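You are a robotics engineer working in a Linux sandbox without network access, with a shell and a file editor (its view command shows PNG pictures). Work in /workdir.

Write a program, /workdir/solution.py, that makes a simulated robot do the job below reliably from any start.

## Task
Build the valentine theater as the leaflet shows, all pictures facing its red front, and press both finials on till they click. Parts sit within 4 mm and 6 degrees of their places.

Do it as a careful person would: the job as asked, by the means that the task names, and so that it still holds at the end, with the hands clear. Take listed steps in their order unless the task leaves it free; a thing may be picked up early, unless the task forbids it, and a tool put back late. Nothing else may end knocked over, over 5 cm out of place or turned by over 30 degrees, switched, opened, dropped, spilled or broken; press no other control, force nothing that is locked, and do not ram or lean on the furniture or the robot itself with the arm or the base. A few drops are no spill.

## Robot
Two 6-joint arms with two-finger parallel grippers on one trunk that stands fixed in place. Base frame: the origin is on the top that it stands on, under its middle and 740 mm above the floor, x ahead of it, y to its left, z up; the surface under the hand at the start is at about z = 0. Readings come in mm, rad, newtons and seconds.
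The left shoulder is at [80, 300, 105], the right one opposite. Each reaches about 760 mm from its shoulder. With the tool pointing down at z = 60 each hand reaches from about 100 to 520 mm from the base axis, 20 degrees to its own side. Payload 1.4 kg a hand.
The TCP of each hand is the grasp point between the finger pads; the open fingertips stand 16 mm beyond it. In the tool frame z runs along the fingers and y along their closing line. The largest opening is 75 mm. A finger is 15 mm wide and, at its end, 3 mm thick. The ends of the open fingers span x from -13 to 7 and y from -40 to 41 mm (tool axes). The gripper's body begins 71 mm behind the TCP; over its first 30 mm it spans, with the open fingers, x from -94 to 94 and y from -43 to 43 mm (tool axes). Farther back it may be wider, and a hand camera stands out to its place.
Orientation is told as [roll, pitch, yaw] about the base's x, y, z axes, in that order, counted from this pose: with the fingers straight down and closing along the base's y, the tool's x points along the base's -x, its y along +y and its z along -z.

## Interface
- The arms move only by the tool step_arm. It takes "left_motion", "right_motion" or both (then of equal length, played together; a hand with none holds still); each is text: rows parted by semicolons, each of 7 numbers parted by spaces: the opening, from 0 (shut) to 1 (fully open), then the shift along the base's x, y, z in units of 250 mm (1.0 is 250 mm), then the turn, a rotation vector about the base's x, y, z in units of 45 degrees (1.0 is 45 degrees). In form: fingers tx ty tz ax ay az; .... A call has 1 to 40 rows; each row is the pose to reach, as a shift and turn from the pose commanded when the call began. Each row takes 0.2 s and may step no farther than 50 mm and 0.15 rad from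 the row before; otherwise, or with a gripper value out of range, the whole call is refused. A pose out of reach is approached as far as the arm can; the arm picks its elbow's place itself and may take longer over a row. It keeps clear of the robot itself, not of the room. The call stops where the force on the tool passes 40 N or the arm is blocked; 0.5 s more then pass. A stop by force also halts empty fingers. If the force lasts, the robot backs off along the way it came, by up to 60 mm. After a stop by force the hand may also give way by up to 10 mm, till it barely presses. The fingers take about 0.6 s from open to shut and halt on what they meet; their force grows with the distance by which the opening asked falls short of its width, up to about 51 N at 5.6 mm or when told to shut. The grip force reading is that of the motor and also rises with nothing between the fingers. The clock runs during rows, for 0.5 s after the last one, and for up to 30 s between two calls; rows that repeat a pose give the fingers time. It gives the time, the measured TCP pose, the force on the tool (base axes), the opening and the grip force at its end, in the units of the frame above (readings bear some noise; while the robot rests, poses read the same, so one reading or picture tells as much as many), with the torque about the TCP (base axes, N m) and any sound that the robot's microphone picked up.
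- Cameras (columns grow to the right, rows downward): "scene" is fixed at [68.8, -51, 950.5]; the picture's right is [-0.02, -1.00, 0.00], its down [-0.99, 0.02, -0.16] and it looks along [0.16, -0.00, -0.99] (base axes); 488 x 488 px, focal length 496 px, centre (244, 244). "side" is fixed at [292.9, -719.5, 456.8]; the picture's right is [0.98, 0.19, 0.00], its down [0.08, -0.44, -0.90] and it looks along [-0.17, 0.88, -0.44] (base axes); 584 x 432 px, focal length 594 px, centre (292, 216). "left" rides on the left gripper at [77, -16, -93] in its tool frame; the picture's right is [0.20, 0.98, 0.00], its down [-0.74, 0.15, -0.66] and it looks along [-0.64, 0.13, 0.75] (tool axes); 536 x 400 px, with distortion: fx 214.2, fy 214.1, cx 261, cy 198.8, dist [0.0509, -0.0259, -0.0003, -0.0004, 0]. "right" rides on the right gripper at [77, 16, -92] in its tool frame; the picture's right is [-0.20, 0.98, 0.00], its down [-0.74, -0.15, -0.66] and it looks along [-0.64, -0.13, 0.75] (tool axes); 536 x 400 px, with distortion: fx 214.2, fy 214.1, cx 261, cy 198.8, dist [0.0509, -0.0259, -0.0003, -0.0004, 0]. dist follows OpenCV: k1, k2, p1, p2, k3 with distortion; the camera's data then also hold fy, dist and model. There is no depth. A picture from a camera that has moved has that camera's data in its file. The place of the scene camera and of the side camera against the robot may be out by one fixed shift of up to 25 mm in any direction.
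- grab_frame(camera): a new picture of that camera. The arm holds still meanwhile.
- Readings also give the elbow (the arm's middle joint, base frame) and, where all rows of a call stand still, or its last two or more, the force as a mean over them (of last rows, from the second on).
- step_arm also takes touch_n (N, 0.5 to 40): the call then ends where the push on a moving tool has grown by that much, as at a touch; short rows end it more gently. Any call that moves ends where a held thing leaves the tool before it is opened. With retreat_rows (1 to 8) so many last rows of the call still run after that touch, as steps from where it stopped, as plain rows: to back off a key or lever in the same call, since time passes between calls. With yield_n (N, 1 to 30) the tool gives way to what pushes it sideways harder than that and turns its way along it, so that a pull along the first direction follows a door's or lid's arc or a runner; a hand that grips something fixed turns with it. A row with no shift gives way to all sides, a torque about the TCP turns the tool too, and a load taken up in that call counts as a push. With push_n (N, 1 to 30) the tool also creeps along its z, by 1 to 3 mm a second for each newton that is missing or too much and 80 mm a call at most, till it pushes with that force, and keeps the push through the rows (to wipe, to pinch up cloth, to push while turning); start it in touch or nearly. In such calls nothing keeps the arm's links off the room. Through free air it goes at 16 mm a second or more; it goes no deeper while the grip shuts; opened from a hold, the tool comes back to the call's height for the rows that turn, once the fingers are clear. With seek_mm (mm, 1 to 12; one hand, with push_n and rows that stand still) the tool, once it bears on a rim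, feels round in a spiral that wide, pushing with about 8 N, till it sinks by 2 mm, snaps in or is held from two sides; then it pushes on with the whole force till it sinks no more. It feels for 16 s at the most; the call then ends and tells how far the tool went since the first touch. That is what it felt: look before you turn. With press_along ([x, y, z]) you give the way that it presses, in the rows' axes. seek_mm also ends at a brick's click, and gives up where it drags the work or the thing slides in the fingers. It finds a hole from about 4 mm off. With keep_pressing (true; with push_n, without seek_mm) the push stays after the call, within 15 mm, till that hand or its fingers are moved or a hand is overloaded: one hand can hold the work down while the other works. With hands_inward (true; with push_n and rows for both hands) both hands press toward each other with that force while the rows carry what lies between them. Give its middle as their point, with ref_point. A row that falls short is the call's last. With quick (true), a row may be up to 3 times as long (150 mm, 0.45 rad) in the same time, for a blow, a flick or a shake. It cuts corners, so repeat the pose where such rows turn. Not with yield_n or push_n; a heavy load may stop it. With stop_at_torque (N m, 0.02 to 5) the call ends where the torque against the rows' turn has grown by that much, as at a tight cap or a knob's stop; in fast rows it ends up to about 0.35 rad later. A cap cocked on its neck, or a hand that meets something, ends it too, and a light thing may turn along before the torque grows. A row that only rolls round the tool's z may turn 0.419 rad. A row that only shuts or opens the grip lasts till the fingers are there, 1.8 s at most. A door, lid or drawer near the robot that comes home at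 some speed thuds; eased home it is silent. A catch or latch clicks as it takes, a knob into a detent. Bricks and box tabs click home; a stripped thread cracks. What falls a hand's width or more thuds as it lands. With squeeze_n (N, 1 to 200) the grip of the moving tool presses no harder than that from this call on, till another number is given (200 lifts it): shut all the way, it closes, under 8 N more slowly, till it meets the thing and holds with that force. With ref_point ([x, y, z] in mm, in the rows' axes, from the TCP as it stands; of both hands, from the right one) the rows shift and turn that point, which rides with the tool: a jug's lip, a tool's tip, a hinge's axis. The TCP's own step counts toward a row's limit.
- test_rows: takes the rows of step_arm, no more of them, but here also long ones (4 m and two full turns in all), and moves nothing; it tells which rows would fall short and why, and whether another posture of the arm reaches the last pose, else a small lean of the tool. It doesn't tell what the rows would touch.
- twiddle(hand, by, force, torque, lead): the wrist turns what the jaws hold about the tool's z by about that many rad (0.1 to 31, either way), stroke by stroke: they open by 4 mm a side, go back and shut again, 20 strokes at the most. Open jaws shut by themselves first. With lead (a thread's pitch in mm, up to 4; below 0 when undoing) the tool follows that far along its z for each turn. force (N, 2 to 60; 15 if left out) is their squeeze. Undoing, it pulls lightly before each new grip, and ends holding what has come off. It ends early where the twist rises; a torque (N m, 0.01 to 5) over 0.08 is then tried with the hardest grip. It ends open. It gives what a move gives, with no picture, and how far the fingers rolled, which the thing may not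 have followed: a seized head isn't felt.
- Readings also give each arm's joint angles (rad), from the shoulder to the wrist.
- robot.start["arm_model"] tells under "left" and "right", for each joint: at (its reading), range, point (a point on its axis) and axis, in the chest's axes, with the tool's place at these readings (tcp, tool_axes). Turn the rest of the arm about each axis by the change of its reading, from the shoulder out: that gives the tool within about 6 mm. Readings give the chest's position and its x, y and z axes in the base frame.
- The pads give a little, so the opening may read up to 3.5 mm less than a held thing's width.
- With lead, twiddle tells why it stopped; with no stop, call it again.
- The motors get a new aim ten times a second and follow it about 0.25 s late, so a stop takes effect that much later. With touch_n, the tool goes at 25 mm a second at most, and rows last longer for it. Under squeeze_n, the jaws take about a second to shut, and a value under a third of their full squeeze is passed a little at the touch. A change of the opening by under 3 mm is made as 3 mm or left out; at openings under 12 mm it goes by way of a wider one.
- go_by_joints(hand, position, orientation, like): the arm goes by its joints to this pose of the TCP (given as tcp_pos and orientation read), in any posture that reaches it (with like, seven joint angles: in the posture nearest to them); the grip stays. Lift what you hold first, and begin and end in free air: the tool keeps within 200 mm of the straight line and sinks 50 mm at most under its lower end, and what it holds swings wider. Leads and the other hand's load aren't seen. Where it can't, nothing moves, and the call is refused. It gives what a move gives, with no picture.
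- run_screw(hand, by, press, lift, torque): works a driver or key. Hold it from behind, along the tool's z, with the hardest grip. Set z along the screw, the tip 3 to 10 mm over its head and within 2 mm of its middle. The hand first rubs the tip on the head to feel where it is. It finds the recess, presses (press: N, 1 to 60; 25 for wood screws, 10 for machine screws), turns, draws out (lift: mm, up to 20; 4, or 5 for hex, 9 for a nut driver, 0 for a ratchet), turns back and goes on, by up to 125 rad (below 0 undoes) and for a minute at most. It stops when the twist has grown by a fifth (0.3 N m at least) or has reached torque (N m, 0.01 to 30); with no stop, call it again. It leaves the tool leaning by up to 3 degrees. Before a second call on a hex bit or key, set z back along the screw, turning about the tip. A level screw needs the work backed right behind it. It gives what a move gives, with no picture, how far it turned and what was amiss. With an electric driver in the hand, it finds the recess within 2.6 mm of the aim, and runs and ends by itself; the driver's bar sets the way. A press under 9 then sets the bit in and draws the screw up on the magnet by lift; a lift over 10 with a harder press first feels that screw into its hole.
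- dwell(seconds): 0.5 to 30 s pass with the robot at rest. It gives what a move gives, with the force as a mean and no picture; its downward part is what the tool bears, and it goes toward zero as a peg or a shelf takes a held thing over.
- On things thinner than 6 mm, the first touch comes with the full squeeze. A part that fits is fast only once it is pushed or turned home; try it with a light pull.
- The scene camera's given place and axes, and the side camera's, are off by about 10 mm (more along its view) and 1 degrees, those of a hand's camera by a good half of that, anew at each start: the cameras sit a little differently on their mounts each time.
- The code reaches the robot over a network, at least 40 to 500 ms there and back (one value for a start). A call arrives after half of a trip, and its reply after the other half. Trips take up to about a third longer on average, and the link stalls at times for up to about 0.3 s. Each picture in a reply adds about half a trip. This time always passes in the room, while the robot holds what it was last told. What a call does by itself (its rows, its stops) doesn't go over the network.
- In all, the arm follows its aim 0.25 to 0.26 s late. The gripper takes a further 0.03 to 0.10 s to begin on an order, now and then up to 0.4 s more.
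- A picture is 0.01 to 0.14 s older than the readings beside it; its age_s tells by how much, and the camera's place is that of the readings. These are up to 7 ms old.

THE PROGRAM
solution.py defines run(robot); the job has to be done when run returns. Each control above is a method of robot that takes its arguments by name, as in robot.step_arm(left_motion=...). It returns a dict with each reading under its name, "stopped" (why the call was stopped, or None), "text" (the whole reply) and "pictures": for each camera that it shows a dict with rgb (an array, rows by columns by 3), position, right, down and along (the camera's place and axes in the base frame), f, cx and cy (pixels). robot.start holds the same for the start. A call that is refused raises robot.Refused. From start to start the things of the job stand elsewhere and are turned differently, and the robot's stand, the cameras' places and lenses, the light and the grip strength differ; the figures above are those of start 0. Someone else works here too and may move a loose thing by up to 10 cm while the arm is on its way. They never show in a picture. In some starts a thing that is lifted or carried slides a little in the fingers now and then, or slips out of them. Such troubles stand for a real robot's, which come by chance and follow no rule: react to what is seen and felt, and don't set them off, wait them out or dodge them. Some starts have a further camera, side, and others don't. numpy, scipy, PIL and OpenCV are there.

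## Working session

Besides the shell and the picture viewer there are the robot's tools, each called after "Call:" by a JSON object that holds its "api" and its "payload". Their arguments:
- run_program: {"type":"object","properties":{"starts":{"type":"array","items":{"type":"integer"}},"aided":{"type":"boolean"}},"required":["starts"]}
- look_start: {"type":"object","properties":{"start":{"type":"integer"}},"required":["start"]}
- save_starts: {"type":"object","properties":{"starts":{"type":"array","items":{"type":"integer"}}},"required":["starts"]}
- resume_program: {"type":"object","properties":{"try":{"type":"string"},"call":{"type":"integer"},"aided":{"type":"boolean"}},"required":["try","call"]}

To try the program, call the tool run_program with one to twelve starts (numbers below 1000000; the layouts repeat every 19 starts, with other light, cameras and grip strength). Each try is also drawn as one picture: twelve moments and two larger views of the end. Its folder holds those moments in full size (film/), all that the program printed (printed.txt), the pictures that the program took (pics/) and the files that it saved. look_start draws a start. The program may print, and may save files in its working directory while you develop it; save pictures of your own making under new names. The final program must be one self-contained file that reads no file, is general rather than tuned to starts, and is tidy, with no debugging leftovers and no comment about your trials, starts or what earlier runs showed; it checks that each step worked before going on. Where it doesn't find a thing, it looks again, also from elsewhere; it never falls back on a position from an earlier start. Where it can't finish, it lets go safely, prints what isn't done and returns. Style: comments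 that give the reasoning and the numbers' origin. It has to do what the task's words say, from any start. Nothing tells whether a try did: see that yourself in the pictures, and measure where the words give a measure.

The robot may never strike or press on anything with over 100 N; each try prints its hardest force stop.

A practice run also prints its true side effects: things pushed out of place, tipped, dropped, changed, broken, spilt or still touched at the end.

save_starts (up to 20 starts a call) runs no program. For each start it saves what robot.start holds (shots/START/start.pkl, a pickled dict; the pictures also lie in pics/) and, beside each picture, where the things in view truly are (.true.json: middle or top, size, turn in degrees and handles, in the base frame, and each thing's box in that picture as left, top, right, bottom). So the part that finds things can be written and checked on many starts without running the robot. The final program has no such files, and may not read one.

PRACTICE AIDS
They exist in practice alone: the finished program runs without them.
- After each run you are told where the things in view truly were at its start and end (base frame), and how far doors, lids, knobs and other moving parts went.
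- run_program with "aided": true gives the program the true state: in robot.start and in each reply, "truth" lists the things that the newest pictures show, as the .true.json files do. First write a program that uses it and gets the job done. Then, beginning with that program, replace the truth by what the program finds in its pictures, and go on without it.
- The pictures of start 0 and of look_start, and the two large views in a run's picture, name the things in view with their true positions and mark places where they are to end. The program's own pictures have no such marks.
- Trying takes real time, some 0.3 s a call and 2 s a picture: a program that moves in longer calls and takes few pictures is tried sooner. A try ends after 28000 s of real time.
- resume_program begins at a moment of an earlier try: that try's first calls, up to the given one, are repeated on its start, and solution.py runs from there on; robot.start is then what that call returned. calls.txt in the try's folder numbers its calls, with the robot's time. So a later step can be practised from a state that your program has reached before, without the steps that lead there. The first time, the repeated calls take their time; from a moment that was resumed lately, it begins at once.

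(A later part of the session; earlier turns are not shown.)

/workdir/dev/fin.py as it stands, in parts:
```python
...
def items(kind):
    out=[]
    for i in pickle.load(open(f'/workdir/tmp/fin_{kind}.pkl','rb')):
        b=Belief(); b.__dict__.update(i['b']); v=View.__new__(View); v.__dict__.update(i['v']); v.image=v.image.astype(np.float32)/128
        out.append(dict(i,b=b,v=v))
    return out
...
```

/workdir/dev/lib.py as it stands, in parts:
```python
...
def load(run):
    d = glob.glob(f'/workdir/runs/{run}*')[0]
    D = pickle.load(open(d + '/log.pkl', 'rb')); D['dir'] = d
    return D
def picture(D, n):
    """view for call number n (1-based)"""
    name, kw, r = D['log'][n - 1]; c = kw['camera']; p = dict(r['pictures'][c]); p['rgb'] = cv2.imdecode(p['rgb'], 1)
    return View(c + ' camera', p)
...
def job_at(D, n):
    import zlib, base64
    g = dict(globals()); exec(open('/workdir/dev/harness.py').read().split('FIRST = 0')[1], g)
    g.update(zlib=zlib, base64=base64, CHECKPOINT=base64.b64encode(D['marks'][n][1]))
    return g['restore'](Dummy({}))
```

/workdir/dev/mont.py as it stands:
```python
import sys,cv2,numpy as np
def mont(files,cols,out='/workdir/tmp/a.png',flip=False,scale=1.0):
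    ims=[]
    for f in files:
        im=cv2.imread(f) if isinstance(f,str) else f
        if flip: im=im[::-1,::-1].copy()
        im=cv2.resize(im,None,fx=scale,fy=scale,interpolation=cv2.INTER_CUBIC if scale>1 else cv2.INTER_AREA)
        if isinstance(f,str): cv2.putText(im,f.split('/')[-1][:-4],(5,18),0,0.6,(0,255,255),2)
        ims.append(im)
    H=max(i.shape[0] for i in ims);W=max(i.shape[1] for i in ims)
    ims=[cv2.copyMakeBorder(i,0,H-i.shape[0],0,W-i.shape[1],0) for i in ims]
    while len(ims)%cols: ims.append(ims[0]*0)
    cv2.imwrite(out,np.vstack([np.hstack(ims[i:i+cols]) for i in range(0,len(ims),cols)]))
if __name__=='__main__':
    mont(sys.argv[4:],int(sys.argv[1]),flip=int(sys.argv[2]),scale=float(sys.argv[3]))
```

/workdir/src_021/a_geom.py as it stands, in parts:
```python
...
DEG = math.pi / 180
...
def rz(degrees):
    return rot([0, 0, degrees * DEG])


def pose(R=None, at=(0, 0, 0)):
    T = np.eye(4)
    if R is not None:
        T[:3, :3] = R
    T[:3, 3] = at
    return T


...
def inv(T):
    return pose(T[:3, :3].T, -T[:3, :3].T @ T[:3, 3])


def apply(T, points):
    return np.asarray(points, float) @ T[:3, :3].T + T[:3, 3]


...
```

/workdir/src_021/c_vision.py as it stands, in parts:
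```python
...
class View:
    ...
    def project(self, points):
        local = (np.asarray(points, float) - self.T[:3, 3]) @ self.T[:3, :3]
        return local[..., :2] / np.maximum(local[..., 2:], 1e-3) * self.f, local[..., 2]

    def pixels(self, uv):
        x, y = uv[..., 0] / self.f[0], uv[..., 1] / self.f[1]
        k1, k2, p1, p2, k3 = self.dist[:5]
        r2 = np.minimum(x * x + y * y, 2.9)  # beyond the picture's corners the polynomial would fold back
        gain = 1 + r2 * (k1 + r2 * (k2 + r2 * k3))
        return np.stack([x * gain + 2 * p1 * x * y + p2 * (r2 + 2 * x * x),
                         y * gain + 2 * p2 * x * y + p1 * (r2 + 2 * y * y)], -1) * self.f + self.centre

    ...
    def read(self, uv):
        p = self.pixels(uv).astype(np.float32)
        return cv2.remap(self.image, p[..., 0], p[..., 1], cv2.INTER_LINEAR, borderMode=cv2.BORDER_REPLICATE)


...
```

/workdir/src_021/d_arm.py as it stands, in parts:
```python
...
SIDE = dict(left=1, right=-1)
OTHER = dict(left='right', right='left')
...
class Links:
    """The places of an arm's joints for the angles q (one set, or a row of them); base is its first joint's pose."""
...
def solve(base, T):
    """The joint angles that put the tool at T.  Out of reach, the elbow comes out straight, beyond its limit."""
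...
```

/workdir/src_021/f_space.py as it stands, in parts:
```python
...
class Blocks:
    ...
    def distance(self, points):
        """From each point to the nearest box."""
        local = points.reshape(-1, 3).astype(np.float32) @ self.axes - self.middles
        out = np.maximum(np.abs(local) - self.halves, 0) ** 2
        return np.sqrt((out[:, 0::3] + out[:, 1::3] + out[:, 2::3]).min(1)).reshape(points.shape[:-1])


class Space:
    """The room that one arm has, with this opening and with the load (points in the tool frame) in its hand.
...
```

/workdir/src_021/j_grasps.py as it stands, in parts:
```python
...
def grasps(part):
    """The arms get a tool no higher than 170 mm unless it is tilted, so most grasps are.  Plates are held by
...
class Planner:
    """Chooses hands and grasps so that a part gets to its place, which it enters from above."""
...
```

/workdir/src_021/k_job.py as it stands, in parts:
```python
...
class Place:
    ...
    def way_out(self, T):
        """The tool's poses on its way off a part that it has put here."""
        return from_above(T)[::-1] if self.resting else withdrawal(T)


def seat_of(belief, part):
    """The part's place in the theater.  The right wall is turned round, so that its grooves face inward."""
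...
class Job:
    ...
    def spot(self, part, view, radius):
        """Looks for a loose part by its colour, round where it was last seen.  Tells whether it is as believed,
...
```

```bash
cd /workdir && export OMP_NUM_THREADS=1; cat > dev/t62.py <<'E'
exec(open('/workdir/dev/lib.py').read())
for run in sys.argv[1:]:
  D=load(run); n=[n for n,(l,_) in D['marks'].items() if l=='cat'][0]
  job=job_at(D,n); b=job.belief
  print(run,b.value['left base'][:3,3], b.value['right base'][:3,3], b.mast[0][:3,3], b.mast[1])
  P=Planner(b,'cat',seat_of(b,'cat'))
  for g in P.grasps[:8:1]:
    if g.spot[2]!=68: continue
    for h in SIDE:
        T=P.seats[0]@g.T; sp=Space(b,h,g.opening,without=('cat',OTHER[h]))
        out=[]
        for U in P.place.way_out(T):
            q=solve(sp.base,U); L=Links(sp.base,q[None])
            hand = L.tcp[:, None] + sp.balls[:, :3] @ L.R.transpose(0, 2, 1)
            arm = np.stack([L.knuckle, L.knuckle - 55 * L.last[..., 0], (L.shoulder + L.elbow) / 2]+ [L.elbow + (L.wrist - L.elbow) * share for share in (0, 0.25, 0.5, 0.75, 1)], 1)
            a=sp.blocks.distance(hand)[0]-sp.balls[:,3]; o=sp.own[0].distance((hand - L.shoulder[:, None]) @ L.upper)[0]-sp.balls[:,3]
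            ahead = ((L.knuckle - sp.base[:3, 3]) * L.swing[..., 0]).sum(1)
            ar=sp.blocks.distance(arm)[0]-48
            out.append('h%.0f(%d) o%.0f a%.0f(%d) ah%.0f'%(a.min(),a.argmin(),o.min(),ar.min(),ar.argmin(),ahead[0]-45))
        print(round(math.acos(-g.T[2,2])/DEG),h[0],out[0],'|',out[-1])
E
python3 dev/t62.py 021_start102 020_start83 2>&1; sed -n 1,60p src/h_survey.py
```

```text
021_start102 [-301.45  259.49  103.86] [-288.08 -343.34  104.97] [-394.78  -53.01    0.  ] ((-50, 50), (-50, 50), (0, 1046.9108373274678))
35 l h0(40) o215 a8(6) ah291 | h14(113) o208 a-9(6) ah286
35 r h0(40) o225 a20(6) ah307 | h14(113) o218 a6(6) ah302
40 l h4(137) o218 a0(6) ah284 | h17(113) o213 a-16(6) ah279
40 r h4(137) o225 a12(6) ah300 | h17(113) o219 a-0(6) ah296
45 l h8(97) o221 a-6(6) ah278 | h19(107) o216 a-19(6) ah272
45 r h8(97) o224 a6(6) ah295 | h19(107) o219 a-4(6) ah290
50 l h7(97) o218 a-9(6) ah272 | h22(107) o215 a-19(6) ah267
50 r h7(97) o223 a1(6) ah290 | h22(107) o218 a-13(7) ah285
020_start83 [-302.12  259.39  104.33] [-287.54 -343.44  104.71] [-396.69  -50.56    0.  ] ((-50, 50), (-50, 50), (0, 930.4988508339441))
35 l h0(40) o215 a83(0) ah291 | h14(113) o208 a111(5) ah286
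35 r h0(40) o225 a83(0) ah307 | h14(113) o218 a114(5) ah302
40 l h4(137) o218 a87(0) ah284 | h17(113) o213 a105(5) ah279
40 r h4(137) o225 a87(0) ah300 | h17(113) o219 a107(5) ah296
45 l h7(97) o221 a91(0) ah278 | h20(107) o216 a96(6) ah272
45 r h7(97) o224 a91(0) ah295 | h20(107) o219 a99(6) ah290
50 l h7(97) o218 a96(0) ah272 | h22(97) o215 a86(6) ah266
50 r h7(97) o223 a96(0) ah290 | h22(97) o218 a88(6) ah285

# ---------------------------------------------------------------- finding the kit

def packed():
    """Where the kit's board holds each thing, with the doubt of that.  The holders leave the cards room to
    lean, and the walls room to shift; the roof and the finials are loose, and are searched for."""
    upright = spread((1.5, 1.5, 0.2), (0.3, 1.0, 0.5))
    kit = dict(board=(np.eye(4), spread(0, 0)), room=(np.eye(4), spread(0, 0)), leaflet=(LEAFLET, spread(0, 0)),
               stage=(np.eye(4), spread((1, 1, 0.1), (0.03, 0.03, 0.3))),
               wall_a=(shift(72, 150, BOARD_TOP), spread((1.5, 0.8, 0.2), (0.5, 0.2, 0.5))),
               wall_b=(shift(72, 230, BOARD_TOP), spread((1.5, 0.8, 0.2), (0.5, 0.2, 0.5))),
               cat=(shift(-100, -187.1, BOARD_TOP), upright), heart=(shift(-100, -262, BOARD_TOP), upright))
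    for colour, x in RACK.items():
        kit[colour] = pose(ry(-1.5), (x, -195, BOARD_TOP)), spread((0.6, 1.5, 0.2), (0.2, 2.0, 0.3))
    return kit


def find_board(belief, start):
    """Lays the kit's model over the scene camera's first picture.  The stage's red front (33 x 164) tells
    roughly where it is; of several red patches the one is taken at which the rest of the kit fits, too."""
    view = View('scene camera', start['pictures']['scene'])
    told, best = view.T, None
    for front in red_plates(view, STAGE_TOP, (33, 164), (40, 620), (-480, 480), 4):
        view.T = told
        for name, (T, cov) in packed().items():
            belief.set(name, T, cov)
        board = front @ shift(69, 0, 0)
        # Tilting this camera about the board changes its picture little, shifting it much.
        T = inv(board) @ told
        belief.set('scene camera', T, carry(T[:3, 3]) @ spread((5, 5, 20), (1.2, 1.2, 2.5)) @ carry(T[:3, 3]).T)
        fit = belief.see([view], names=['board', 'stage', 'wall_a', 'wall_b', *CARDS])['scene camera']
        if best is None or fit[0] > best[0]:
            best = fit[0], dict(belief.value), belief.cov.copy()
        if fit[0] > 0.45:
            break
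    if best is None or best[0] < 0.25:
        raise Trouble('the theater kit is not in sight')
    _, belief.value, belief.cov = best
    # The camera's told tilt is off by about a degree, which is worse than knowing that the table is level.
    T = belief.value['scene camera']
    R = rz(heading(T @ inv(told)))
    origin = pose(R, (*(T[:3, 3] - R @ told[:3, 3])[:2], 0))
    foot, head = apply(origin, (-50, 0, 0)), T[:3, 3]
    up = (head - foot) / norm(head - foot)
    belief.mast = pose(rot(np.cross((0, 0, 1), up)), foot), ((-50, 50), (-50, 50), (0, norm(head - foot)))
    # The figures below are the means and spreads of the arms' errors, as fitted to many camera poses.
    for hand in SIDE:
        belief.set(hand + ' base', origin @ FIRST_JOINT[hand] @ pose(rot((0, -0.02, 0)), (0, 0, -1.6)),
                   spread((16, 16, 2), (0.25, 0.3, 1.3)))
        belief.set(hand + ' joints', (0, 0.008, -0.004, 0, 0, 0.014),
                   np.diag(np.array([0.001, 0.007, 0.007, 0.033, 0.02, 0.016]) ** 2))
        belief.set(hand + ' slack', np.zeros(6), SLACK)
        mount = inv(tool_reading(start, hand)) @ View(hand, start['pictures'][hand]).T
        belief.set(hand + ' camera', shift(-3, 0, 4) @ mount, spread(7, 0.9))
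```

```bash
cd /workdir && export OMP_NUM_THREADS=1; cat > dev/t63.py <<'E'
exec(open('/workdir/dev/lib.py').read())
for run in sorted(os.listdir('runs')):
    if run[:3] not in ('019','020','021'): continue
    D=load(run); p=D['start']['pictures']
    print(run, int(run.split('start')[1])%19, np.array(p['scene']['position']), np.array(p['scene']['along']), list(p))
E
python3 dev/t63.py; ls runs/021_start102/pics | head -5; ls shots | tr '\n' ' '
```

```text
019_start55 17 [123.9 -20.9 946. ] [ 0.15  0.01 -0.99] ['scene', 'right', 'left', 'side']
019_start61 4 [ -16.  -113.3  946.9] [ 0.34  0.13 -0.93] ['scene', 'right', 'left', 'side']
019_start65 8 [ 84.6   2.3 967.4] [ 0.24 -0.04 -0.97] ['scene', 'right', 'left', 'side']
019_start66 9 [ 56.3  80.6 927.4] [ 0.3  -0.09 -0.95] ['scene', 'right', 'left', 'side']
019_start67 10 [ 38.7 -43.3 923.2] [ 0.26  0.04 -0.96] ['scene', 'right', 'left', 'side']
019_start68 11 [  70.9 -157.3  933. ] [ 0.27  0.2  -0.94] ['scene', 'right', 'left', 'side']
019_start69 12 [ 47.4 -39.4 927.3] [ 0.25  0.04 -0.97] ['scene', 'right', 'left', 'side']
019_start70 13 [ 90.3  45.9 952.6] [ 0.22 -0.1  -0.97] ['scene', 'right', 'left', 'side']
019_start71 14 [ 15.2 -77.5 933.1] [ 0.31  0.09 -0.95] ['scene', 'right', 'left', 'side']
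019_start72 15 [126.2 -21.8 945.3] [ 0.15  0.02 -0.99] ['scene', 'right', 'left', 'side']
019_start73 16 [-10.2  74.5 929.9] [ 0.34 -0.13 -0.93] ['scene', 'right', 'left', 'side']
019_start74 17 [ 82.6 -35.6 937.1] [ 0.21  0.03 -0.98] ['scene', 'right', 'left', 'side']
020_start72 15 [126.2 -21.8 945.3] [ 0.15  0.02 -0.99] ['scene', 'right', 'left', 'side']
020_start75 18 [ 43.   49.5 944.6] [ 0.27 -0.09 -0.96] ['scene', 'right', 'left', 'side']
020_start76 0 [-25.8 -20.8 929.1] [ 0.27  0.01 -0.96] ['scene', 'right', 'left', 'side']
020_start77 1 [-134.8   42.6 1278.9] [ 0.33 -0.   -0.94] ['scene', 'right', 'left', 'side']
020_start78 2 [  57.9  187.8 1013.5] [ 0.29 -0.07 -0.96] ['scene', 'right', 'left', 'side']
020_start79 3 [ 48.7 -60.  937.8] [ 0.19  0.06 -0.98] ['scene', 'right', 'left', 'side']
020_start80 4 [  74.9 -123.7  971. ] [ 0.25  0.15 -0.96] ['scene', 'right', 'left', 'side']
020_start81 5 [114.4  -6.2 986.7] [ 0.18  0.02 -0.98] ['scene', 'right', 'left', 'side']
020_start82 6 [-83.9 -10.4 924.6] [ 0.37 -0.02 -0.93] ['scene', 'right', 'left', 'side']
020_start83 7 [-61.7  36.3 924.9] [ 0.4  -0.03 -0.92] ['scene', 'right', 'left', 'side']
020_start87 11 [ 82.8   4.9 959.8] [ 0.2  -0.   -0.98] ['scene', 'right', 'left', 'side']
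020_start88 12 [ 95.2 130.  931.3] [ 0.24 -0.2  -0.95] ['scene', 'right', 'left', 'side']
021_start100 5 [ 79.4 -14.5 978.8] [ 0.22  0.03 -0.98] ['scene', 'right', 'left', 'side']
021_start101 6 [191.8  34.7 977.5] [ 0.   -0.12 -0.99] ['scene', 'right', 'left', 'side']
021_start102 7 [280.2  85.3 987.1] [ 0.02 -0.08 -1.  ] ['scene', 'right', 'left', 'side']
021_start103 8 [ 99.7  78.3 961.2] [ 0.23 -0.2  -0.95] ['scene', 'right', 'left', 'side']
021_start104 9 [  85.1 -223.4  900.3] [ 0.26  0.27 -0.93] ['scene', 'right', 'left', 'side']
021_start105 10 [  5.5  22.6 914.7] [ 0.32 -0.02 -0.95] ['scene', 'right', 'left', 'side']
021_start106 11 [ 54.6 -50.9 948.7] [ 0.25  0.06 -0.97] ['scene', 'right', 'left', 'side']
021_start107 12 [  99.1 -135.7  927.1] [ 0.22  0.13 -0.97] ['scene', 'right', 'left', 'side']
021_start108 13 [ 53.   89.9 942.1] [ 0.24 -0.17 -0.96] ['scene', 'right', 'left', 'side']
021_start109 14 [108.9  55.3 965. ] [ 0.19 -0.02 -0.98] ['scene', 'right', 'left', 'side']
021_start110 15 [  71.8 -240.5  891. ] [ 0.28  0.29 -0.92] ['scene', 'right', 'left', 'side']
021_start111 16 [ 84.2 -91.5 948.9] [ 0.15  0.03 -0.99] ['scene', 'right', 'left', 'side']
000_left.json
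000_left.png
000_right.json
000_right.png
000_scene.json
0 1 10 11 12 13 14 15 16 17 18 2 23 3 4 5 5000 5001 5002 5003 5004 5005 5006 5007 5008 5009 5010 5011 5012 5013 5014 5015 5016 5017 5018 6 7 8 9 
```

View /workdir/runs/021_start102/film.png

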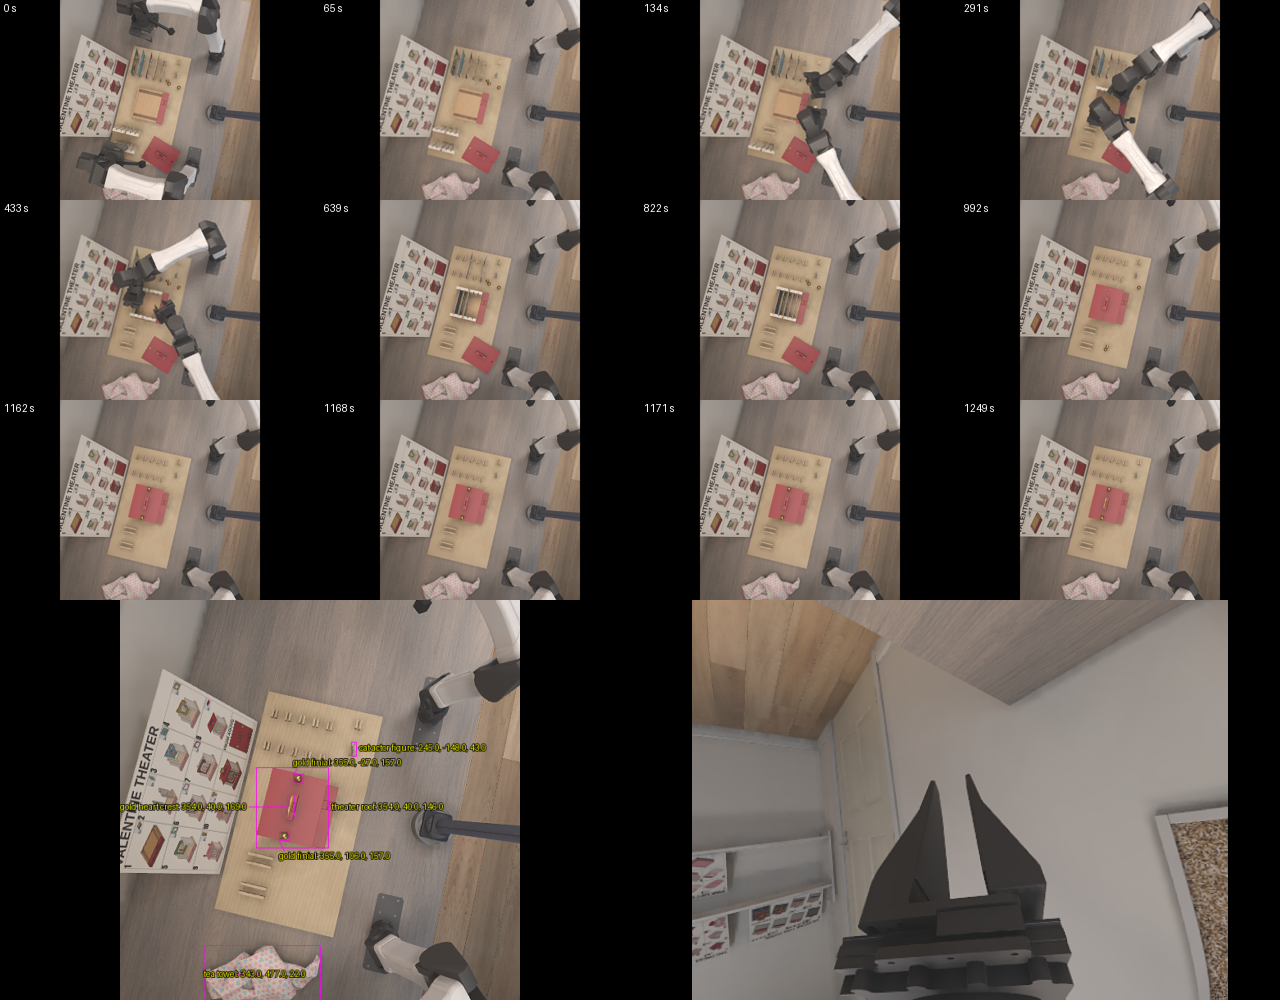

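```bash
cd /workdir && export OMP_NUM_THREADS=1; cat > dev/t64.py <<'E'
exec(open('/workdir/dev/lib.py').read())
ims=[]
for run,cam in [('021_start102','scene'),('021_start110','scene'),('020_start77','scene'),('021_start102','side'),('021_start110','side'),('020_start77','side')]:
    from PIL import Image
    j=json.load(open(f'runs/{run}/pics/000_{cam}.json')); im=cv2.imread(f'runs/{run}/pics/000_{cam}.png')
    p=np.array(j['position']); R=np.array([j['right'],j['down'],j['along']])
    def pr(X):
        c=R@(np.array(X,float)-p); return (int(j['cx']+j['f']*c[0]/c[2]),int(j['cy']+j['f']*c[1]/c[2]))
    for z in range(0,800,50):
        cv2.circle(im,pr((-50,0,z)),2,(0,255,0),-1)
    ims.append(cv2.resize(im,(488,488)) if cam=='scene' else cv2.copyMakeBorder(cv2.resize(im,(488,361)),0,127,0,0,0))
cv2.imwrite('tmp/a.png',np.vstack([np.hstack(ims[:3]),np.hstack(ims[3:])]))
E
python3 dev/t64.py
```

```text
(no output)
```

View /workdir/tmp/a.png

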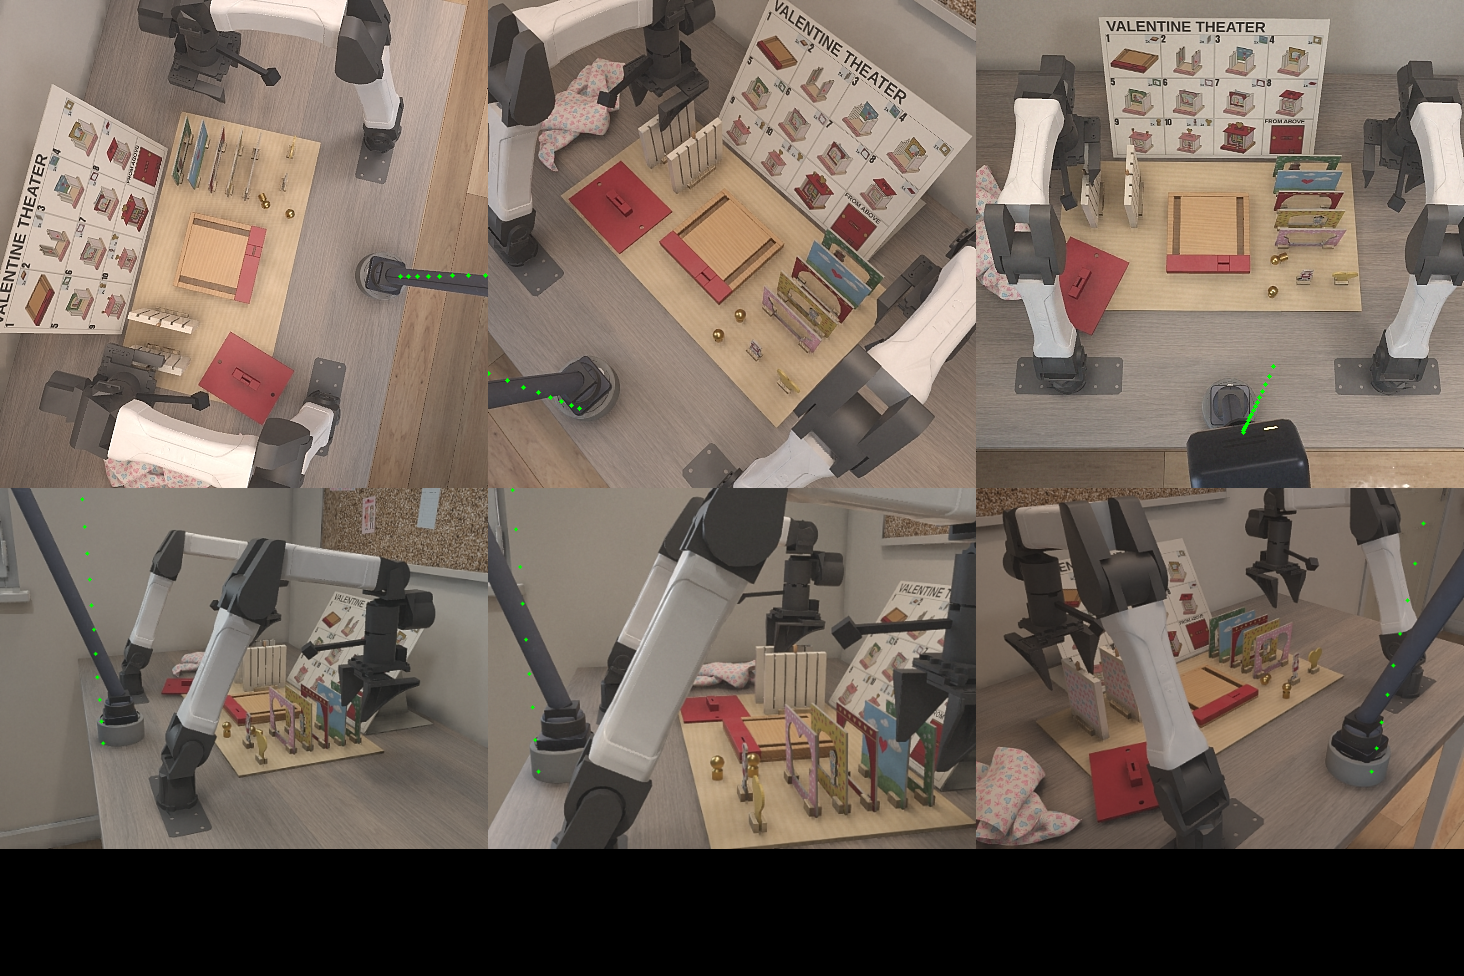

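```bash
cd /workdir && export OMP_NUM_THREADS=1; cat > dev/t64.py <<'E'
exec(open('/workdir/dev/lib.py').read())
ims=[]
for run in ['021_start102','021_start110','020_start77','021_start101','021_start104','020_start88']:
    D=load(run); n=sorted(D['marks'])[0]; job=job_at(D,n); b=job.belief
    t={x['name']:x for x in D['start']['truth']}if not isinstance(D['start']['truth'],dict) else {x['name']:x for x in D['start']['truth']['things']}
    B=inv(pose(rz(t['theater board']['yaw']+90),t['theater board']['centre'][:2]+[0]))
    k=max(i+1 for i in range(n) if D['log'][i][0]=='grab_frame' and D['log'][i][1]['camera']=='scene')
    v=picture(D,k); v.T=b.pose('scene camera'); s=4
    im=cv2.resize(np.clip(v.image[:,:,::-1]*128,0,255).astype(np.uint8),None,fx=s,fy=s,interpolation=cv2.INTER_CUBIC)
    def pr(X): return tuple(int(u) for u in (v.pixels(v.project(apply(B,X))[0])+0.5)*s)
    for a in np.arange(0,6.28,0.15):
        cv2.circle(im,pr((-20+50*math.cos(a),50*math.sin(a),0)),2,(0,255,0),-1)
        cv2.circle(im,pr((-20+50*math.cos(a),50*math.sin(a),50)),2,(0,255,255),-1)
    for z in range(100,900,50): cv2.circle(im,pr((-20-0.27*(z-80),0,z)),3,(0,0,255),-1)
    c=pr((-50,0,100)); ims.append(cv2.getRectSubPix(im,(480,480),(float(c[0]),float(c[1]))))
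cv2.imwrite('tmp/a.png',np.vstack([np.hstack(ims[:3]),np.hstack(ims[3:])]))
E
python3 dev/t64.py
```

```text
(no output)
```

View /workdir/tmp/a.png

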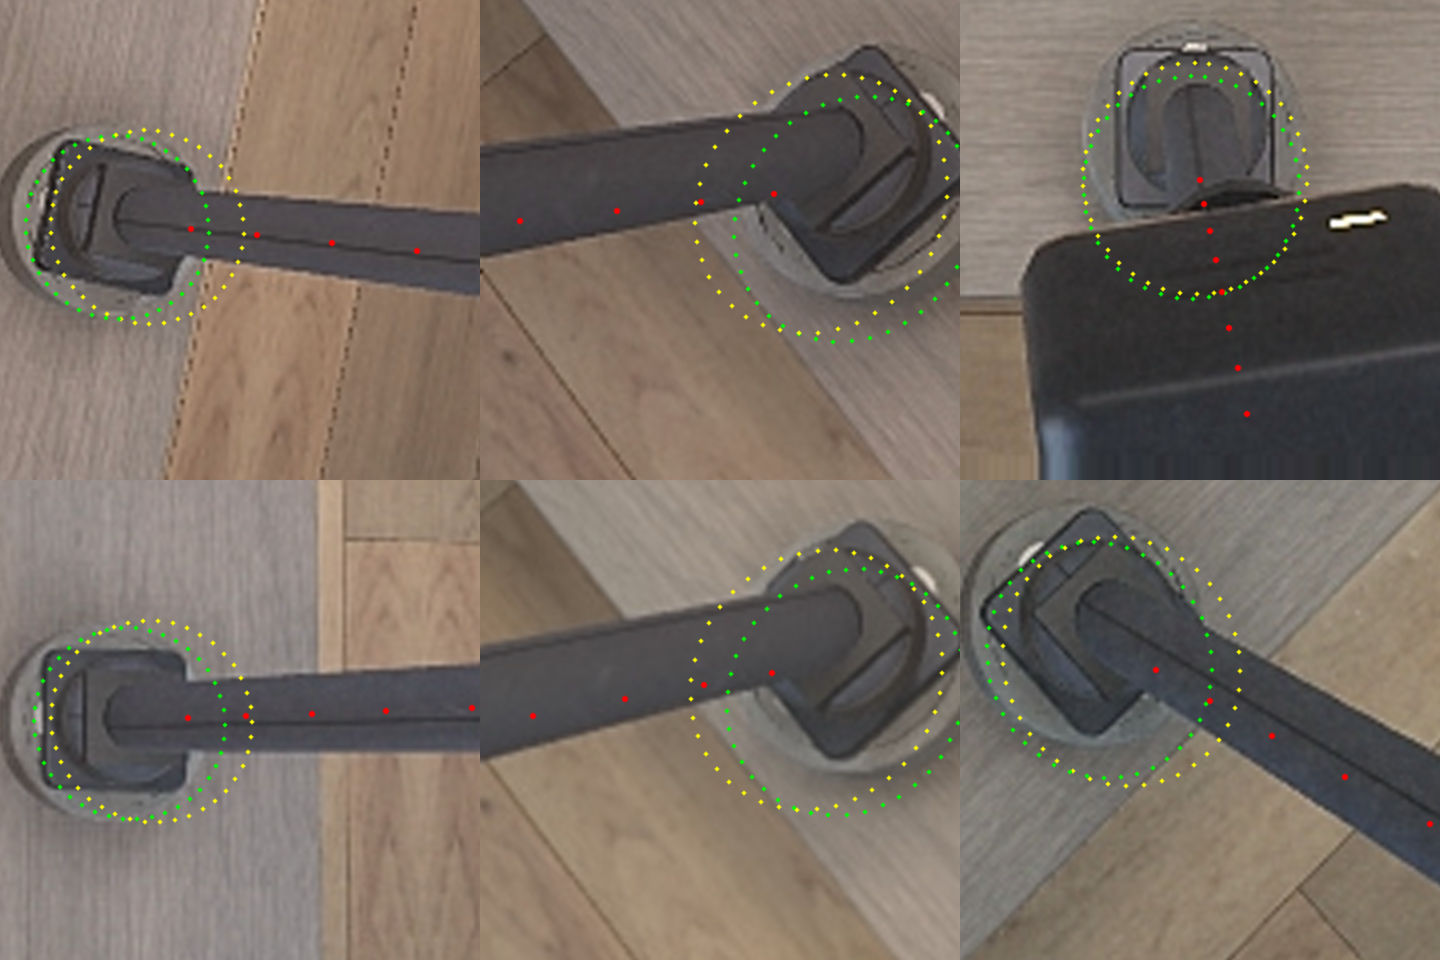

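```bash
cd /workdir && export OMP_NUM_THREADS=1; grep -n "mast" src/*.py dev/*.py; cat src/d_arm.py | sed -n 1,79p; cat > dev/ed.py <<'E'
def sub(f,a,b):
    f='/workdir/src/'+f
    s=open(f).read(); assert s.count(a)==1,(f,a,s.count(a)); open(f,'w').write(s.replace(a,b))
E
```

```text
src/e_belief.py:15:        self.mast = None  # the scene camera's stand, as a box to keep clear of
src/f_space.py:51:        boxes += [belief.mast, (belief.value[other + ' base'], ((-65, 65), (-65, 65), (-105, 50))), *more]
src/h_survey.py:45:    belief.mast = pose(rot(np.cross((0, 0, 1), up)), foot), ((-50, 50), (-50, 50), (0, norm(head - foot)))
dev/harness.py:22:def dump(b): return dict(value=dict(b.value), cov=b.cov.astype(np.float32), span=dict(b.span), holder=dict(b.holder), angles=dict(b.angles), opening=dict(b.opening), play=dict(b.play), mast=getattr(b, 'mast', None))
dev/harness.py:26:    if REC is not None and self.mast is not None:
dev/t62.py:5:  print(run,b.value['left base'][:3,3], b.value['right base'][:3,3], b.mast[0][:3,3], b.mast[1])
# ---------------------------------------------------------------- an arm's geometry
# From robot.start["arm_model"].  Angles are counted as on the right arm, the fifth from its middle.

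UPPER_ARM, FOREARM, CROOK, WRIST, TOOL = 264.0, 252.24, 0.2402, 73.9, np.array([43.9, 0.0, 166.5])
# The elbow is kept from straightening, where the robot's own solver gives up.
LIMITS = np.array([(-2.4, 2.4), (-1.2, 2.05), (0.48, 2.9), (-1.535, 1.535), (-1.535, 1.535), (-2.059, 2.059)])
# How far each joint gives (rad for each N m): in its motor, as found by pressing, and unread beyond its motor,
# as fitted to camera poses.
SERVO, FLEX = np.array([3, 3, 3, 70, 65, 70]) / 1000, np.array([0, 0.7, 1, 4.5, 12.5, 0]) / 1000
SIDE = dict(left=1, right=-1)
OTHER = dict(left='right', right='left')
FIRST_JOINT = {hand: shift(60, 300 * side, 105) for hand, side in SIDE.items()}  # in the robot's base frame


def spin(axis, angles):
    R = np.zeros(np.shape(angles) + (3, 3))
    i, j = (axis + 1) % 3, (axis + 2) % 3
    R[..., axis, axis] = 1
    R[..., i, i] = R[..., j, j] = np.cos(angles)
    R[..., j, i], R[..., i, j] = np.sin(angles), -np.sin(angles)
    return R


class Links:
    """The places of an arm's joints for the angles q (one set, or a row of them); base is its first joint's pose."""

    def __init__(self, base, q):
        self.swing = base[:3, :3] @ spin(2, q[..., 0])
        self.upper = self.swing @ spin(1, q[..., 1])
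        self.fore = self.swing @ spin(1, q[..., 1] + q[..., 2] - CROOK)
        self.last = self.swing @ spin(1, q[..., 1] + q[..., 2] + q[..., 3])
        self.R = self.last @ spin(0, q[..., 4]) @ spin(2, q[..., 5])
        self.shoulder = base[:3, 3] + 20 * self.swing[..., 0]
        self.elbow = self.shoulder + UPPER_ARM * self.upper[..., 2]
        self.wrist = self.elbow + FOREARM * self.fore[..., 2]
        self.knuckle = self.wrist + WRIST * self.last[..., 2]
        self.tcp = self.knuckle + self.R @ TOOL
        self.pivots = (base[:3, 3], self.shoulder, self.elbow, self.wrist, self.knuckle, self.knuckle)
        self.axes = (base[:3, 2], *[self.swing[..., 1]] * 3, self.last[..., 0], self.R[..., 2])

    def tool(self):
        return pose(self.R, self.tcp)

    def jacobian(self):
        return np.r_[np.cross(self.axes, self.tcp - np.array(self.pivots)).T, np.array(self.axes).T]

    def sag(self):
        """How far each joint gives under the arm's weight, beyond what its motor reads (rad)."""
        kilos = np.array([1.3, 1.2, 0.45, 0.4, 0.7])
        middles = np.array([(self.shoulder + self.elbow) / 2, 0.45 * self.elbow + 0.55 * self.wrist,
                            (self.wrist + self.knuckle) / 2,
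                            self.knuckle + 15 * self.R[:, 2], self.knuckle + 75 * self.R[:, 2]])
        levers = [kilos[k:] @ (middles[k:] - self.pivots[k + 1]) for k in range(5)]
        torques = 0.00981 * (np.cross(levers, (0, 0, -1)) * self.axes[1:]).sum(1)
        return np.r_[0, torques] * FLEX


def solve(base, T):
    """The joint angles that put the tool at T.  Out of reach, the elbow comes out straight, beyond its limit."""
    T = inv(base) @ T
    x, y, z = T[:3, 3] - T[:3, :3] @ TOOL
    swing = math.atan2(y, x)
    R = spin(2, -swing) @ T[:3, :3]
    pitch = (math.atan2(R[0, 2], R[2, 2]) + math.pi / 2) % (2 * math.pi) - math.pi / 2
    out, up = math.hypot(x, y) - 20 - WRIST * math.sin(pitch), z - WRIST * math.cos(pitch)
    bend = math.acos(min(1, max(-1, (out ** 2 + up ** 2 - UPPER_ARM ** 2 - FOREARM ** 2) / (2 * UPPER_ARM * FOREARM))))
    lean = math.atan2(out, up) - math.atan2(FOREARM * math.sin(bend), UPPER_ARM + FOREARM * math.cos(bend))
    return np.array([swing, lean, bend + CROOK, pitch - lean - bend - CROOK,
                     math.asin(min(1, max(-1, -R[1, 2]))), math.atan2(R[1, 0], R[1, 1])])


def leeway(q):
    """The least distance of any joint from its limits (rad)."""
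    return float(np.minimum(q - LIMITS[:, 0], LIMITS[:, 1] - q).min())


LINK_BOXES = dict(upper=((-45, 45), (-45, 45), (-60, UPPER_ARM + 45)), fore=((-75, 35), (-42, 42), (-40, FOREARM + 40)),
                  last=((-85, 36), (-36, 36), (-36, WRIST + 36)))
LINK_SOLIDS = {link: [box(*ranges, None)] for link, ranges in LINK_BOXES.items()}
```

```bash
cd /workdir && cat src/e_belief.py; cat dev/harness.py; cat dev/full.py
```

```text
# ---------------------------------------------------------------- what is known, and how well

SLACK = spread(0.6, 0.13)  # what the model of an arm's errors leaves unexplained in a new posture


class Belief:
    """A Kalman filter.  Each entry has six degrees of freedom, and is a pose or a list of six numbers:
    a thing's or a fixed camera's pose (a held part's in the tool frame), and for each hand its base, the
    offsets of its joints, its camera's mount and its slack (a twist of the tool)."""

    def __init__(self):
        self.value, self.span, self.cov = {}, {}, np.zeros((0, 0))
        self.holder = {}  # part -> the hand that it rides with
        self.angles, self.opening, self.play = {}, {}, dict(left=0.0, right=0.0)
        self.mast = None  # the scene camera's stand, as a box to keep clear of
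        self.rng = np.random.default_rng(0)

    def set(self, name, value, cov):
        """Starts an entry afresh, unrelated to the others."""
        if name not in self.span:
            self.span[name] = slice(len(self.cov), len(self.cov) + 6)
            self.cov = np.pad(self.cov, (0, 6))
        s = self.span[name]
        self.value[name] = np.array(value, float)
        self.cov[s, :] = self.cov[:, s] = 0
        self.cov[s, s] = cov

    def loosen(self, names, cov):
        """These things may have moved as one, by a twist with this spread: a held part about the pads, others
        about the first one's origin."""
        pivot = PADS if names[0] in self.holder else self.value[names[0]][:3, 3]
        G = np.zeros((len(self.cov), 6))
        for name in names:
            G[self.span[name]] = carry(self.value[name][:3, 3] - pivot)
        self.cov = self.cov + G @ cov @ G.T

    def strain(self, hand):
        """A push bends the arm beyond its motors, which the readings don't show."""
        self.cov[self.span[hand + ' slack'], self.span[hand + ' slack']] += SLACK

    def changed(self, values, change):
        return {name: (nudge if v.ndim == 2 else np.add)(v, change[self.span[name]]) for name, v in values.items()}

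    def read_arm(self, hand, angles, opening):
        """Takes a hand's new readings.  Its slack is kept over a short way and forgotten over a long one."""
        step = angles - self.angles.get(hand, angles)
        self.angles[hand], self.opening[hand] = angles, opening
        self.play[hand] = float(np.clip(self.play[hand] - 0.5 * step[0], -0.0013, 0.0013))  # the first joint's backlash
        if hand + ' slack' in self.span:
            kept, s = math.exp(-norm(step) / 0.35), self.span[hand + ' slack']
            self.value[hand + ' slack'] *= kept
            self.cov[s, :] *= kept
            self.cov[:, s] *= kept
            self.cov[s, s] += (1 - kept ** 2) * SLACK

    def error(self, hand, angles):
        """By how much the true angles exceed the read ones."""
        sag = Links(self.value[hand + ' base'], angles).sag()
        return self.value[hand + ' joints'] + sag + np.eye(6)[0] * self.play[hand]

    def links(self, hand):
        return Links(self.value[hand + ' base'], self.angles[hand] + self.error(hand, self.angles[hand]))

    def tool(self, hand):
        return nudge(self.links(hand).tool(), self.value[hand + ' slack'])

    def angles_for(self, hand, T):
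        """The angles that the motors read when the tool truly is at T."""
        q = solve(self.value[hand + ' base'], T)
        return q - self.error(hand, q - self.value[hand + ' joints'])

    def rider(self, name):
        """The hand that a part or a camera rides with, if any."""
        return self.holder.get(name) or next((hand for hand in SIDE if name == hand + ' camera'), None)

    def pose(self, name):
        hand = self.rider(name)
        return self.tool(hand) @ self.value[name] if hand else self.value[name]

    def tool_rows(self, hand):
        """How the state twists the tool."""
        rows, links = np.zeros((6, len(self.cov))), self.links(hand)
        rows[:, self.span[hand + ' base']] = carry(links.tcp - self.value[hand + ' base'][:3, 3])
        rows[:, self.span[hand + ' joints']] = links.jacobian()
        rows[:, self.span[hand + ' slack']] = np.eye(6)
        return rows

    def rows(self, name):
        """How the state twists a thing or a camera."""
        rows, hand = np.zeros((6, len(self.cov))), self.rider(name)
        R = self.tool(hand)[:3, :3] if hand else np.eye(3)
        rows[:, self.span[name]] = both(R)
        return rows + carry(R @ self.value[name][:3, 3]) @ self.tool_rows(hand) if hand else rows

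    def doubt(self, name):
        rows = self.rows(name)
        return rows @ self.cov @ rows.T

    def put(self, part, T, cov):
        """The part now stands by itself at T."""
        self.holder.pop(part, None)
        self.set(part, T, cov)

    def sunk(self, part, held, mm):
        """How a part sits in the fingers after sliding straight down from the pose held."""
        return shift(*-mm * self.tool(self.holder[part])[2, :3]) @ held

    def forget(self, part):
        self.holder.pop(part, None)
        self.value.pop(part, None)

    def things(self):
        return [name for name in SHAPES if name in self.value]

    def bodies(self, camera):
        """All that this camera may see: name -> (solids, pose)."""
        bodies = {name: (SHAPES[name].solids, self.pose(name)) for name in self.things()}
        for hand in SIDE:
            if hand + ' base' in self.value:
                links, tool = self.links(hand), self.tool(hand)
                for side in (-1, 1):
                    bodies[f'{hand} finger {side}'] = (FINGERS[side], tool @ shift(0, side * self.opening[hand] / 2, 0))
                bodies[hand + ' palm'] = (PALM if camera == hand + ' camera' else PALM + STALK, tool)
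                for link, start in (('upper', links.shoulder), ('fore', links.elbow), ('last', links.wrist)):
                    bodies[f'{hand} {link}'] = (LINK_SOLIDS[link], pose(getattr(links, link), start))
        return bodies

    def edges(self, view, names):
        """The named things' edges in a view, and how the state moves each of their points."""
        view.T = self.pose(view.name)
        bodies = self.bodies(view.name)
        E = Edges(view, bodies, names)
        J = -E.moves(view.T[:3, 3]) @ self.rows(view.name)
        for name in set(E.body):
            if name in self.span:
                moves = E.moves(bodies[name][1][:3, 3])[E.body == name] @ self.rows(name)
            else:  # a finger
                hand = name.split()[0]
                moves = E.moves(self.tool(hand)[:3, 3])[E.body == name] @ self.tool_rows(hand)
            J[E.body == name] += moves
        # A point is good to 0.45 px; the points of one edge share 0.2 px and 0.12 mm of bias besides.
        E.weight = 1 / (0.45 ** 2 + np.bincount(E.line)[E.line] * (0.2 ** 2 + (0.12 * view.f[0] / E.z) ** 2))
        return E, J

    @staticmethod
    def refine(sets, change, mean, cov, widths):
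        """Gauss-Newton from change on, under the prior (mean, cov).  sets: edges, their rows, the points to use."""
        for width in widths:
            H, pull = np.zeros(cov.shape), np.zeros(len(cov))
            for E, J, used in sets:
                offset, merit = E.pick(J @ change, width)
                weighted = J.T * (merit * E.weight * used)
                H, pull = H + weighted @ J, pull + weighted @ (offset - J @ mean)
            after = np.linalg.solve(np.eye(len(cov)) + cov @ H, cov)
            change = mean + after @ pull
        return change, (after + after.T) / 2

    def catch(self, views, names, unsure):
        """A first, wide-reaching fit: in each view the camera by the things that are known well, then the
        unsure things by themselves.  Gives the change of state and leaves the filter as it was."""
        before, cov, total = self.value, self.cov, np.zeros(len(self.cov))
        for view in views:
            E, J = self.edges(view, names)
            doubt = np.sqrt(((J @ cov) * J).sum(1))
            if len(doubt) < 8 or np.percentile(doubt, 98) < 1.0:
                continue
            E.match(np.clip(3 * np.percentile(doubt, 98), 5, 45))
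            change = np.zeros(len(cov))
            for used in (~np.isin(E.body, unsure), np.isin(E.body, unsure)):
                i = np.flatnonzero(used)
                if len(i) < 8:
                    continue
                guess = change
                if np.percentile(((J[i] @ cov) * J[i]).sum(1), 90) > 1:
                    guess = change + E.search(i, J[i], J[i] @ change, cov, self.rng)
                guess, after = self.refine([(E, J, used)], guess, change, cov, (1.5, 1.0))
                if E.pick(J @ guess, 1.5)[1][i].mean() > 0.3:
                    change, cov = guess, 0.97 * after + 0.03 * cov * (np.abs(J @ guess).max() > 8)
            total += change
            self.value = self.changed(before, total)
        self.value = before
        return total

    def see(self, views, unsure=(), names=None):
        """Learns from pictures that were taken with nothing moving.  Gives, for each thing and each camera, how
        well its edges were met (0 to 1; a right fit has over 0.5) and how many points told so."""
        names = names or self.things()
        before, total = self.value, self.catch(views, names, unsure)
        for _ in range(4):
            self.value = self.changed(before, total)
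            sets = [(E, J) for E, J in (self.edges(view, names) for view in views) if len(J)]
            for E, J in sets:
                E.match(3)
            change, cov = self.refine([(E, J, 1) for E, J in sets], 0 * total, -total, self.cov, (1.6, 1.2, 0.9, 0.8))
            total = total + change
            if all(np.percentile(np.abs(J @ change), 97) < 0.8 for E, J in sets):
                break
        self.value, self.cov = self.changed(before, total), cov
        merits = {name: [] for name in [*names, *[view.name for view in views]]}
        for E, J in sets:
            merit = E.pick(J @ change, 1.0)[1]
            merits[E.view.name] += list(merit)
            for name in set(E.body):
                merits[name] += list(merit[E.body == name])
        return {name: (float(np.mean(m)) if m else 0.0, len(m)) for name, m in merits.items()}


import pickle, time, zlib, base64, traceback
np.set_printoptions(precision=2, suppress=True, linewidth=200)
class Rec:
    """Logs every call; pictures are kept as PNG files by the runner, so only their data go into the log."""
    def __init__(s, robot):
        s._r = robot; s.start = robot.start; s.Refused = robot.Refused; s.log = []; s.n = 0; s.states = []; s.truth = {}; s.marks = {}
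        s.keep(robot.start)
    def keep(s, r):
        if r.get('truth'): s.truth = r['truth']
    def __getattr__(s, name):
        def call(**kw):
            r = getattr(s._r, name)(**kw); s.n += 1; s.keep(r)
            q = dict(r)
            if q.get('pictures'):
                q['pictures'] = {c: dict(p, rgb=cv2.imencode('.jpg', p['rgb'], [cv2.IMWRITE_JPEG_QUALITY, 97, cv2.IMWRITE_JPEG_SAMPLING_FACTOR, cv2.IMWRITE_JPEG_SAMPLING_FACTOR_444])[1]) for c, p in q['pictures'].items()}
            s.log.append((name, kw, q))
            for k in r:
                if 'out of reach' in k or 'sound' in k or 'heard' in k or (k == 'stopped' and r[k]): say('STOP' if k != 'heard' else 'heard', k, r[k])
            return r
        return call
REC = None
def dump(b): return dict(value=dict(b.value), cov=b.cov.astype(np.float32), span=dict(b.span), holder=dict(b.holder), angles=dict(b.angles), opening=dict(b.opening), play=dict(b.play), mast=getattr(b, 'mast', None))
_see = Belief.see
def see(self, views, unsure=(), names=None):
    before = dump(self); f = _see(self, views, unsure, names)
    if REC is not None and self.mast is not None:
        REC.states.append(dict(n=REC.n, cams=[v.name for v in views], unsure=unsure, names=names, before=before, after=dict(self.value), fit=f))
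    return f
Belief.see = see
LINES = []
def say(*a):
    line = ' '.join(map(str, (f'[{REC.n + FIRST}]', *a))); LINES.append(line)
    if str(a[0]).split()[0] in ('END', 'TROUBLE', 'STOP', 'DONE'): print(line[:260])
def desc(g):
    z=g.T[:3,2]; return 'hd%d t%d at%s'%(round(math.atan2(-g.T[0,1],g.T[1,1])/DEG),round(math.acos(-z[2])/DEG),tuple(g.spot))
def tw(t): return np.r_[t[:3], t[3:] / DEG]
def logged(robot, main):
    global REC
    REC = Rec(robot)
    try: main(REC)
    except Exception: print(traceback.format_exc(limit=-3))
    finally:
        st = dict(robot.start); open('said.txt', 'w').write('\n'.join(LINES) + '\n')
        pickle.dump(dict(start=st, log=REC.log, states=REC.states, marks=REC.marks, first=FIRST), open('log.pkl', 'wb'))

FIRST = 0
CHECKPOINT = None
def plain(job):
    H = job.hands
    return dict(belief={k: v for k, v in job.belief.__dict__.items()},
                hands={k: v for k, v in H.__dict__.items() if k not in ('robot', 'belief', 'lenses', 'reply')},
                lenses={h: dict(v.__dict__, image=v.image.shape, blank=None) for h, v in H.lenses.items()},
                job={k: v for k, v in job.__dict__.items() if k not in ('belief', 'hands', 'eyes')})
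def mark(job, label=''):
    REC.marks[REC.n + FIRST] = (label, zlib.compress(pickle.dumps(plain(job)))); say('mark', label)
def restore(robot):
    d = pickle.loads(zlib.decompress(base64.b64decode(CHECKPOINT)))
    job = Job.__new__(Job); job.belief = Belief(); job.belief.__dict__.update(d['belief'])
    H = job.hands = Hands.__new__(Hands); H.__dict__.update(d['hands']); H.robot = robot; H.belief = job.belief; H.reply = robot.start; H.lenses = {}
    for h, v in d['lenses'].items():
        H.lenses[h] = View.__new__(View); H.lenses[h].__dict__.update(v, image=np.zeros(v['image'], np.float32), blank=np.zeros(v['image'][:2], bool), gain=v.get('gain', 1))
    job.eyes = Eyes(H); job.__dict__.update(d['job'])
    return job
main = run
_Job = Job
def main_(robot):
    global Job
    if CHECKPOINT:
        J = restore(robot); _Job.prepare = lambda self: None
        Job = lambda robot: J
    main(robot)
def run(robot):
    logged(robot, main_)
```

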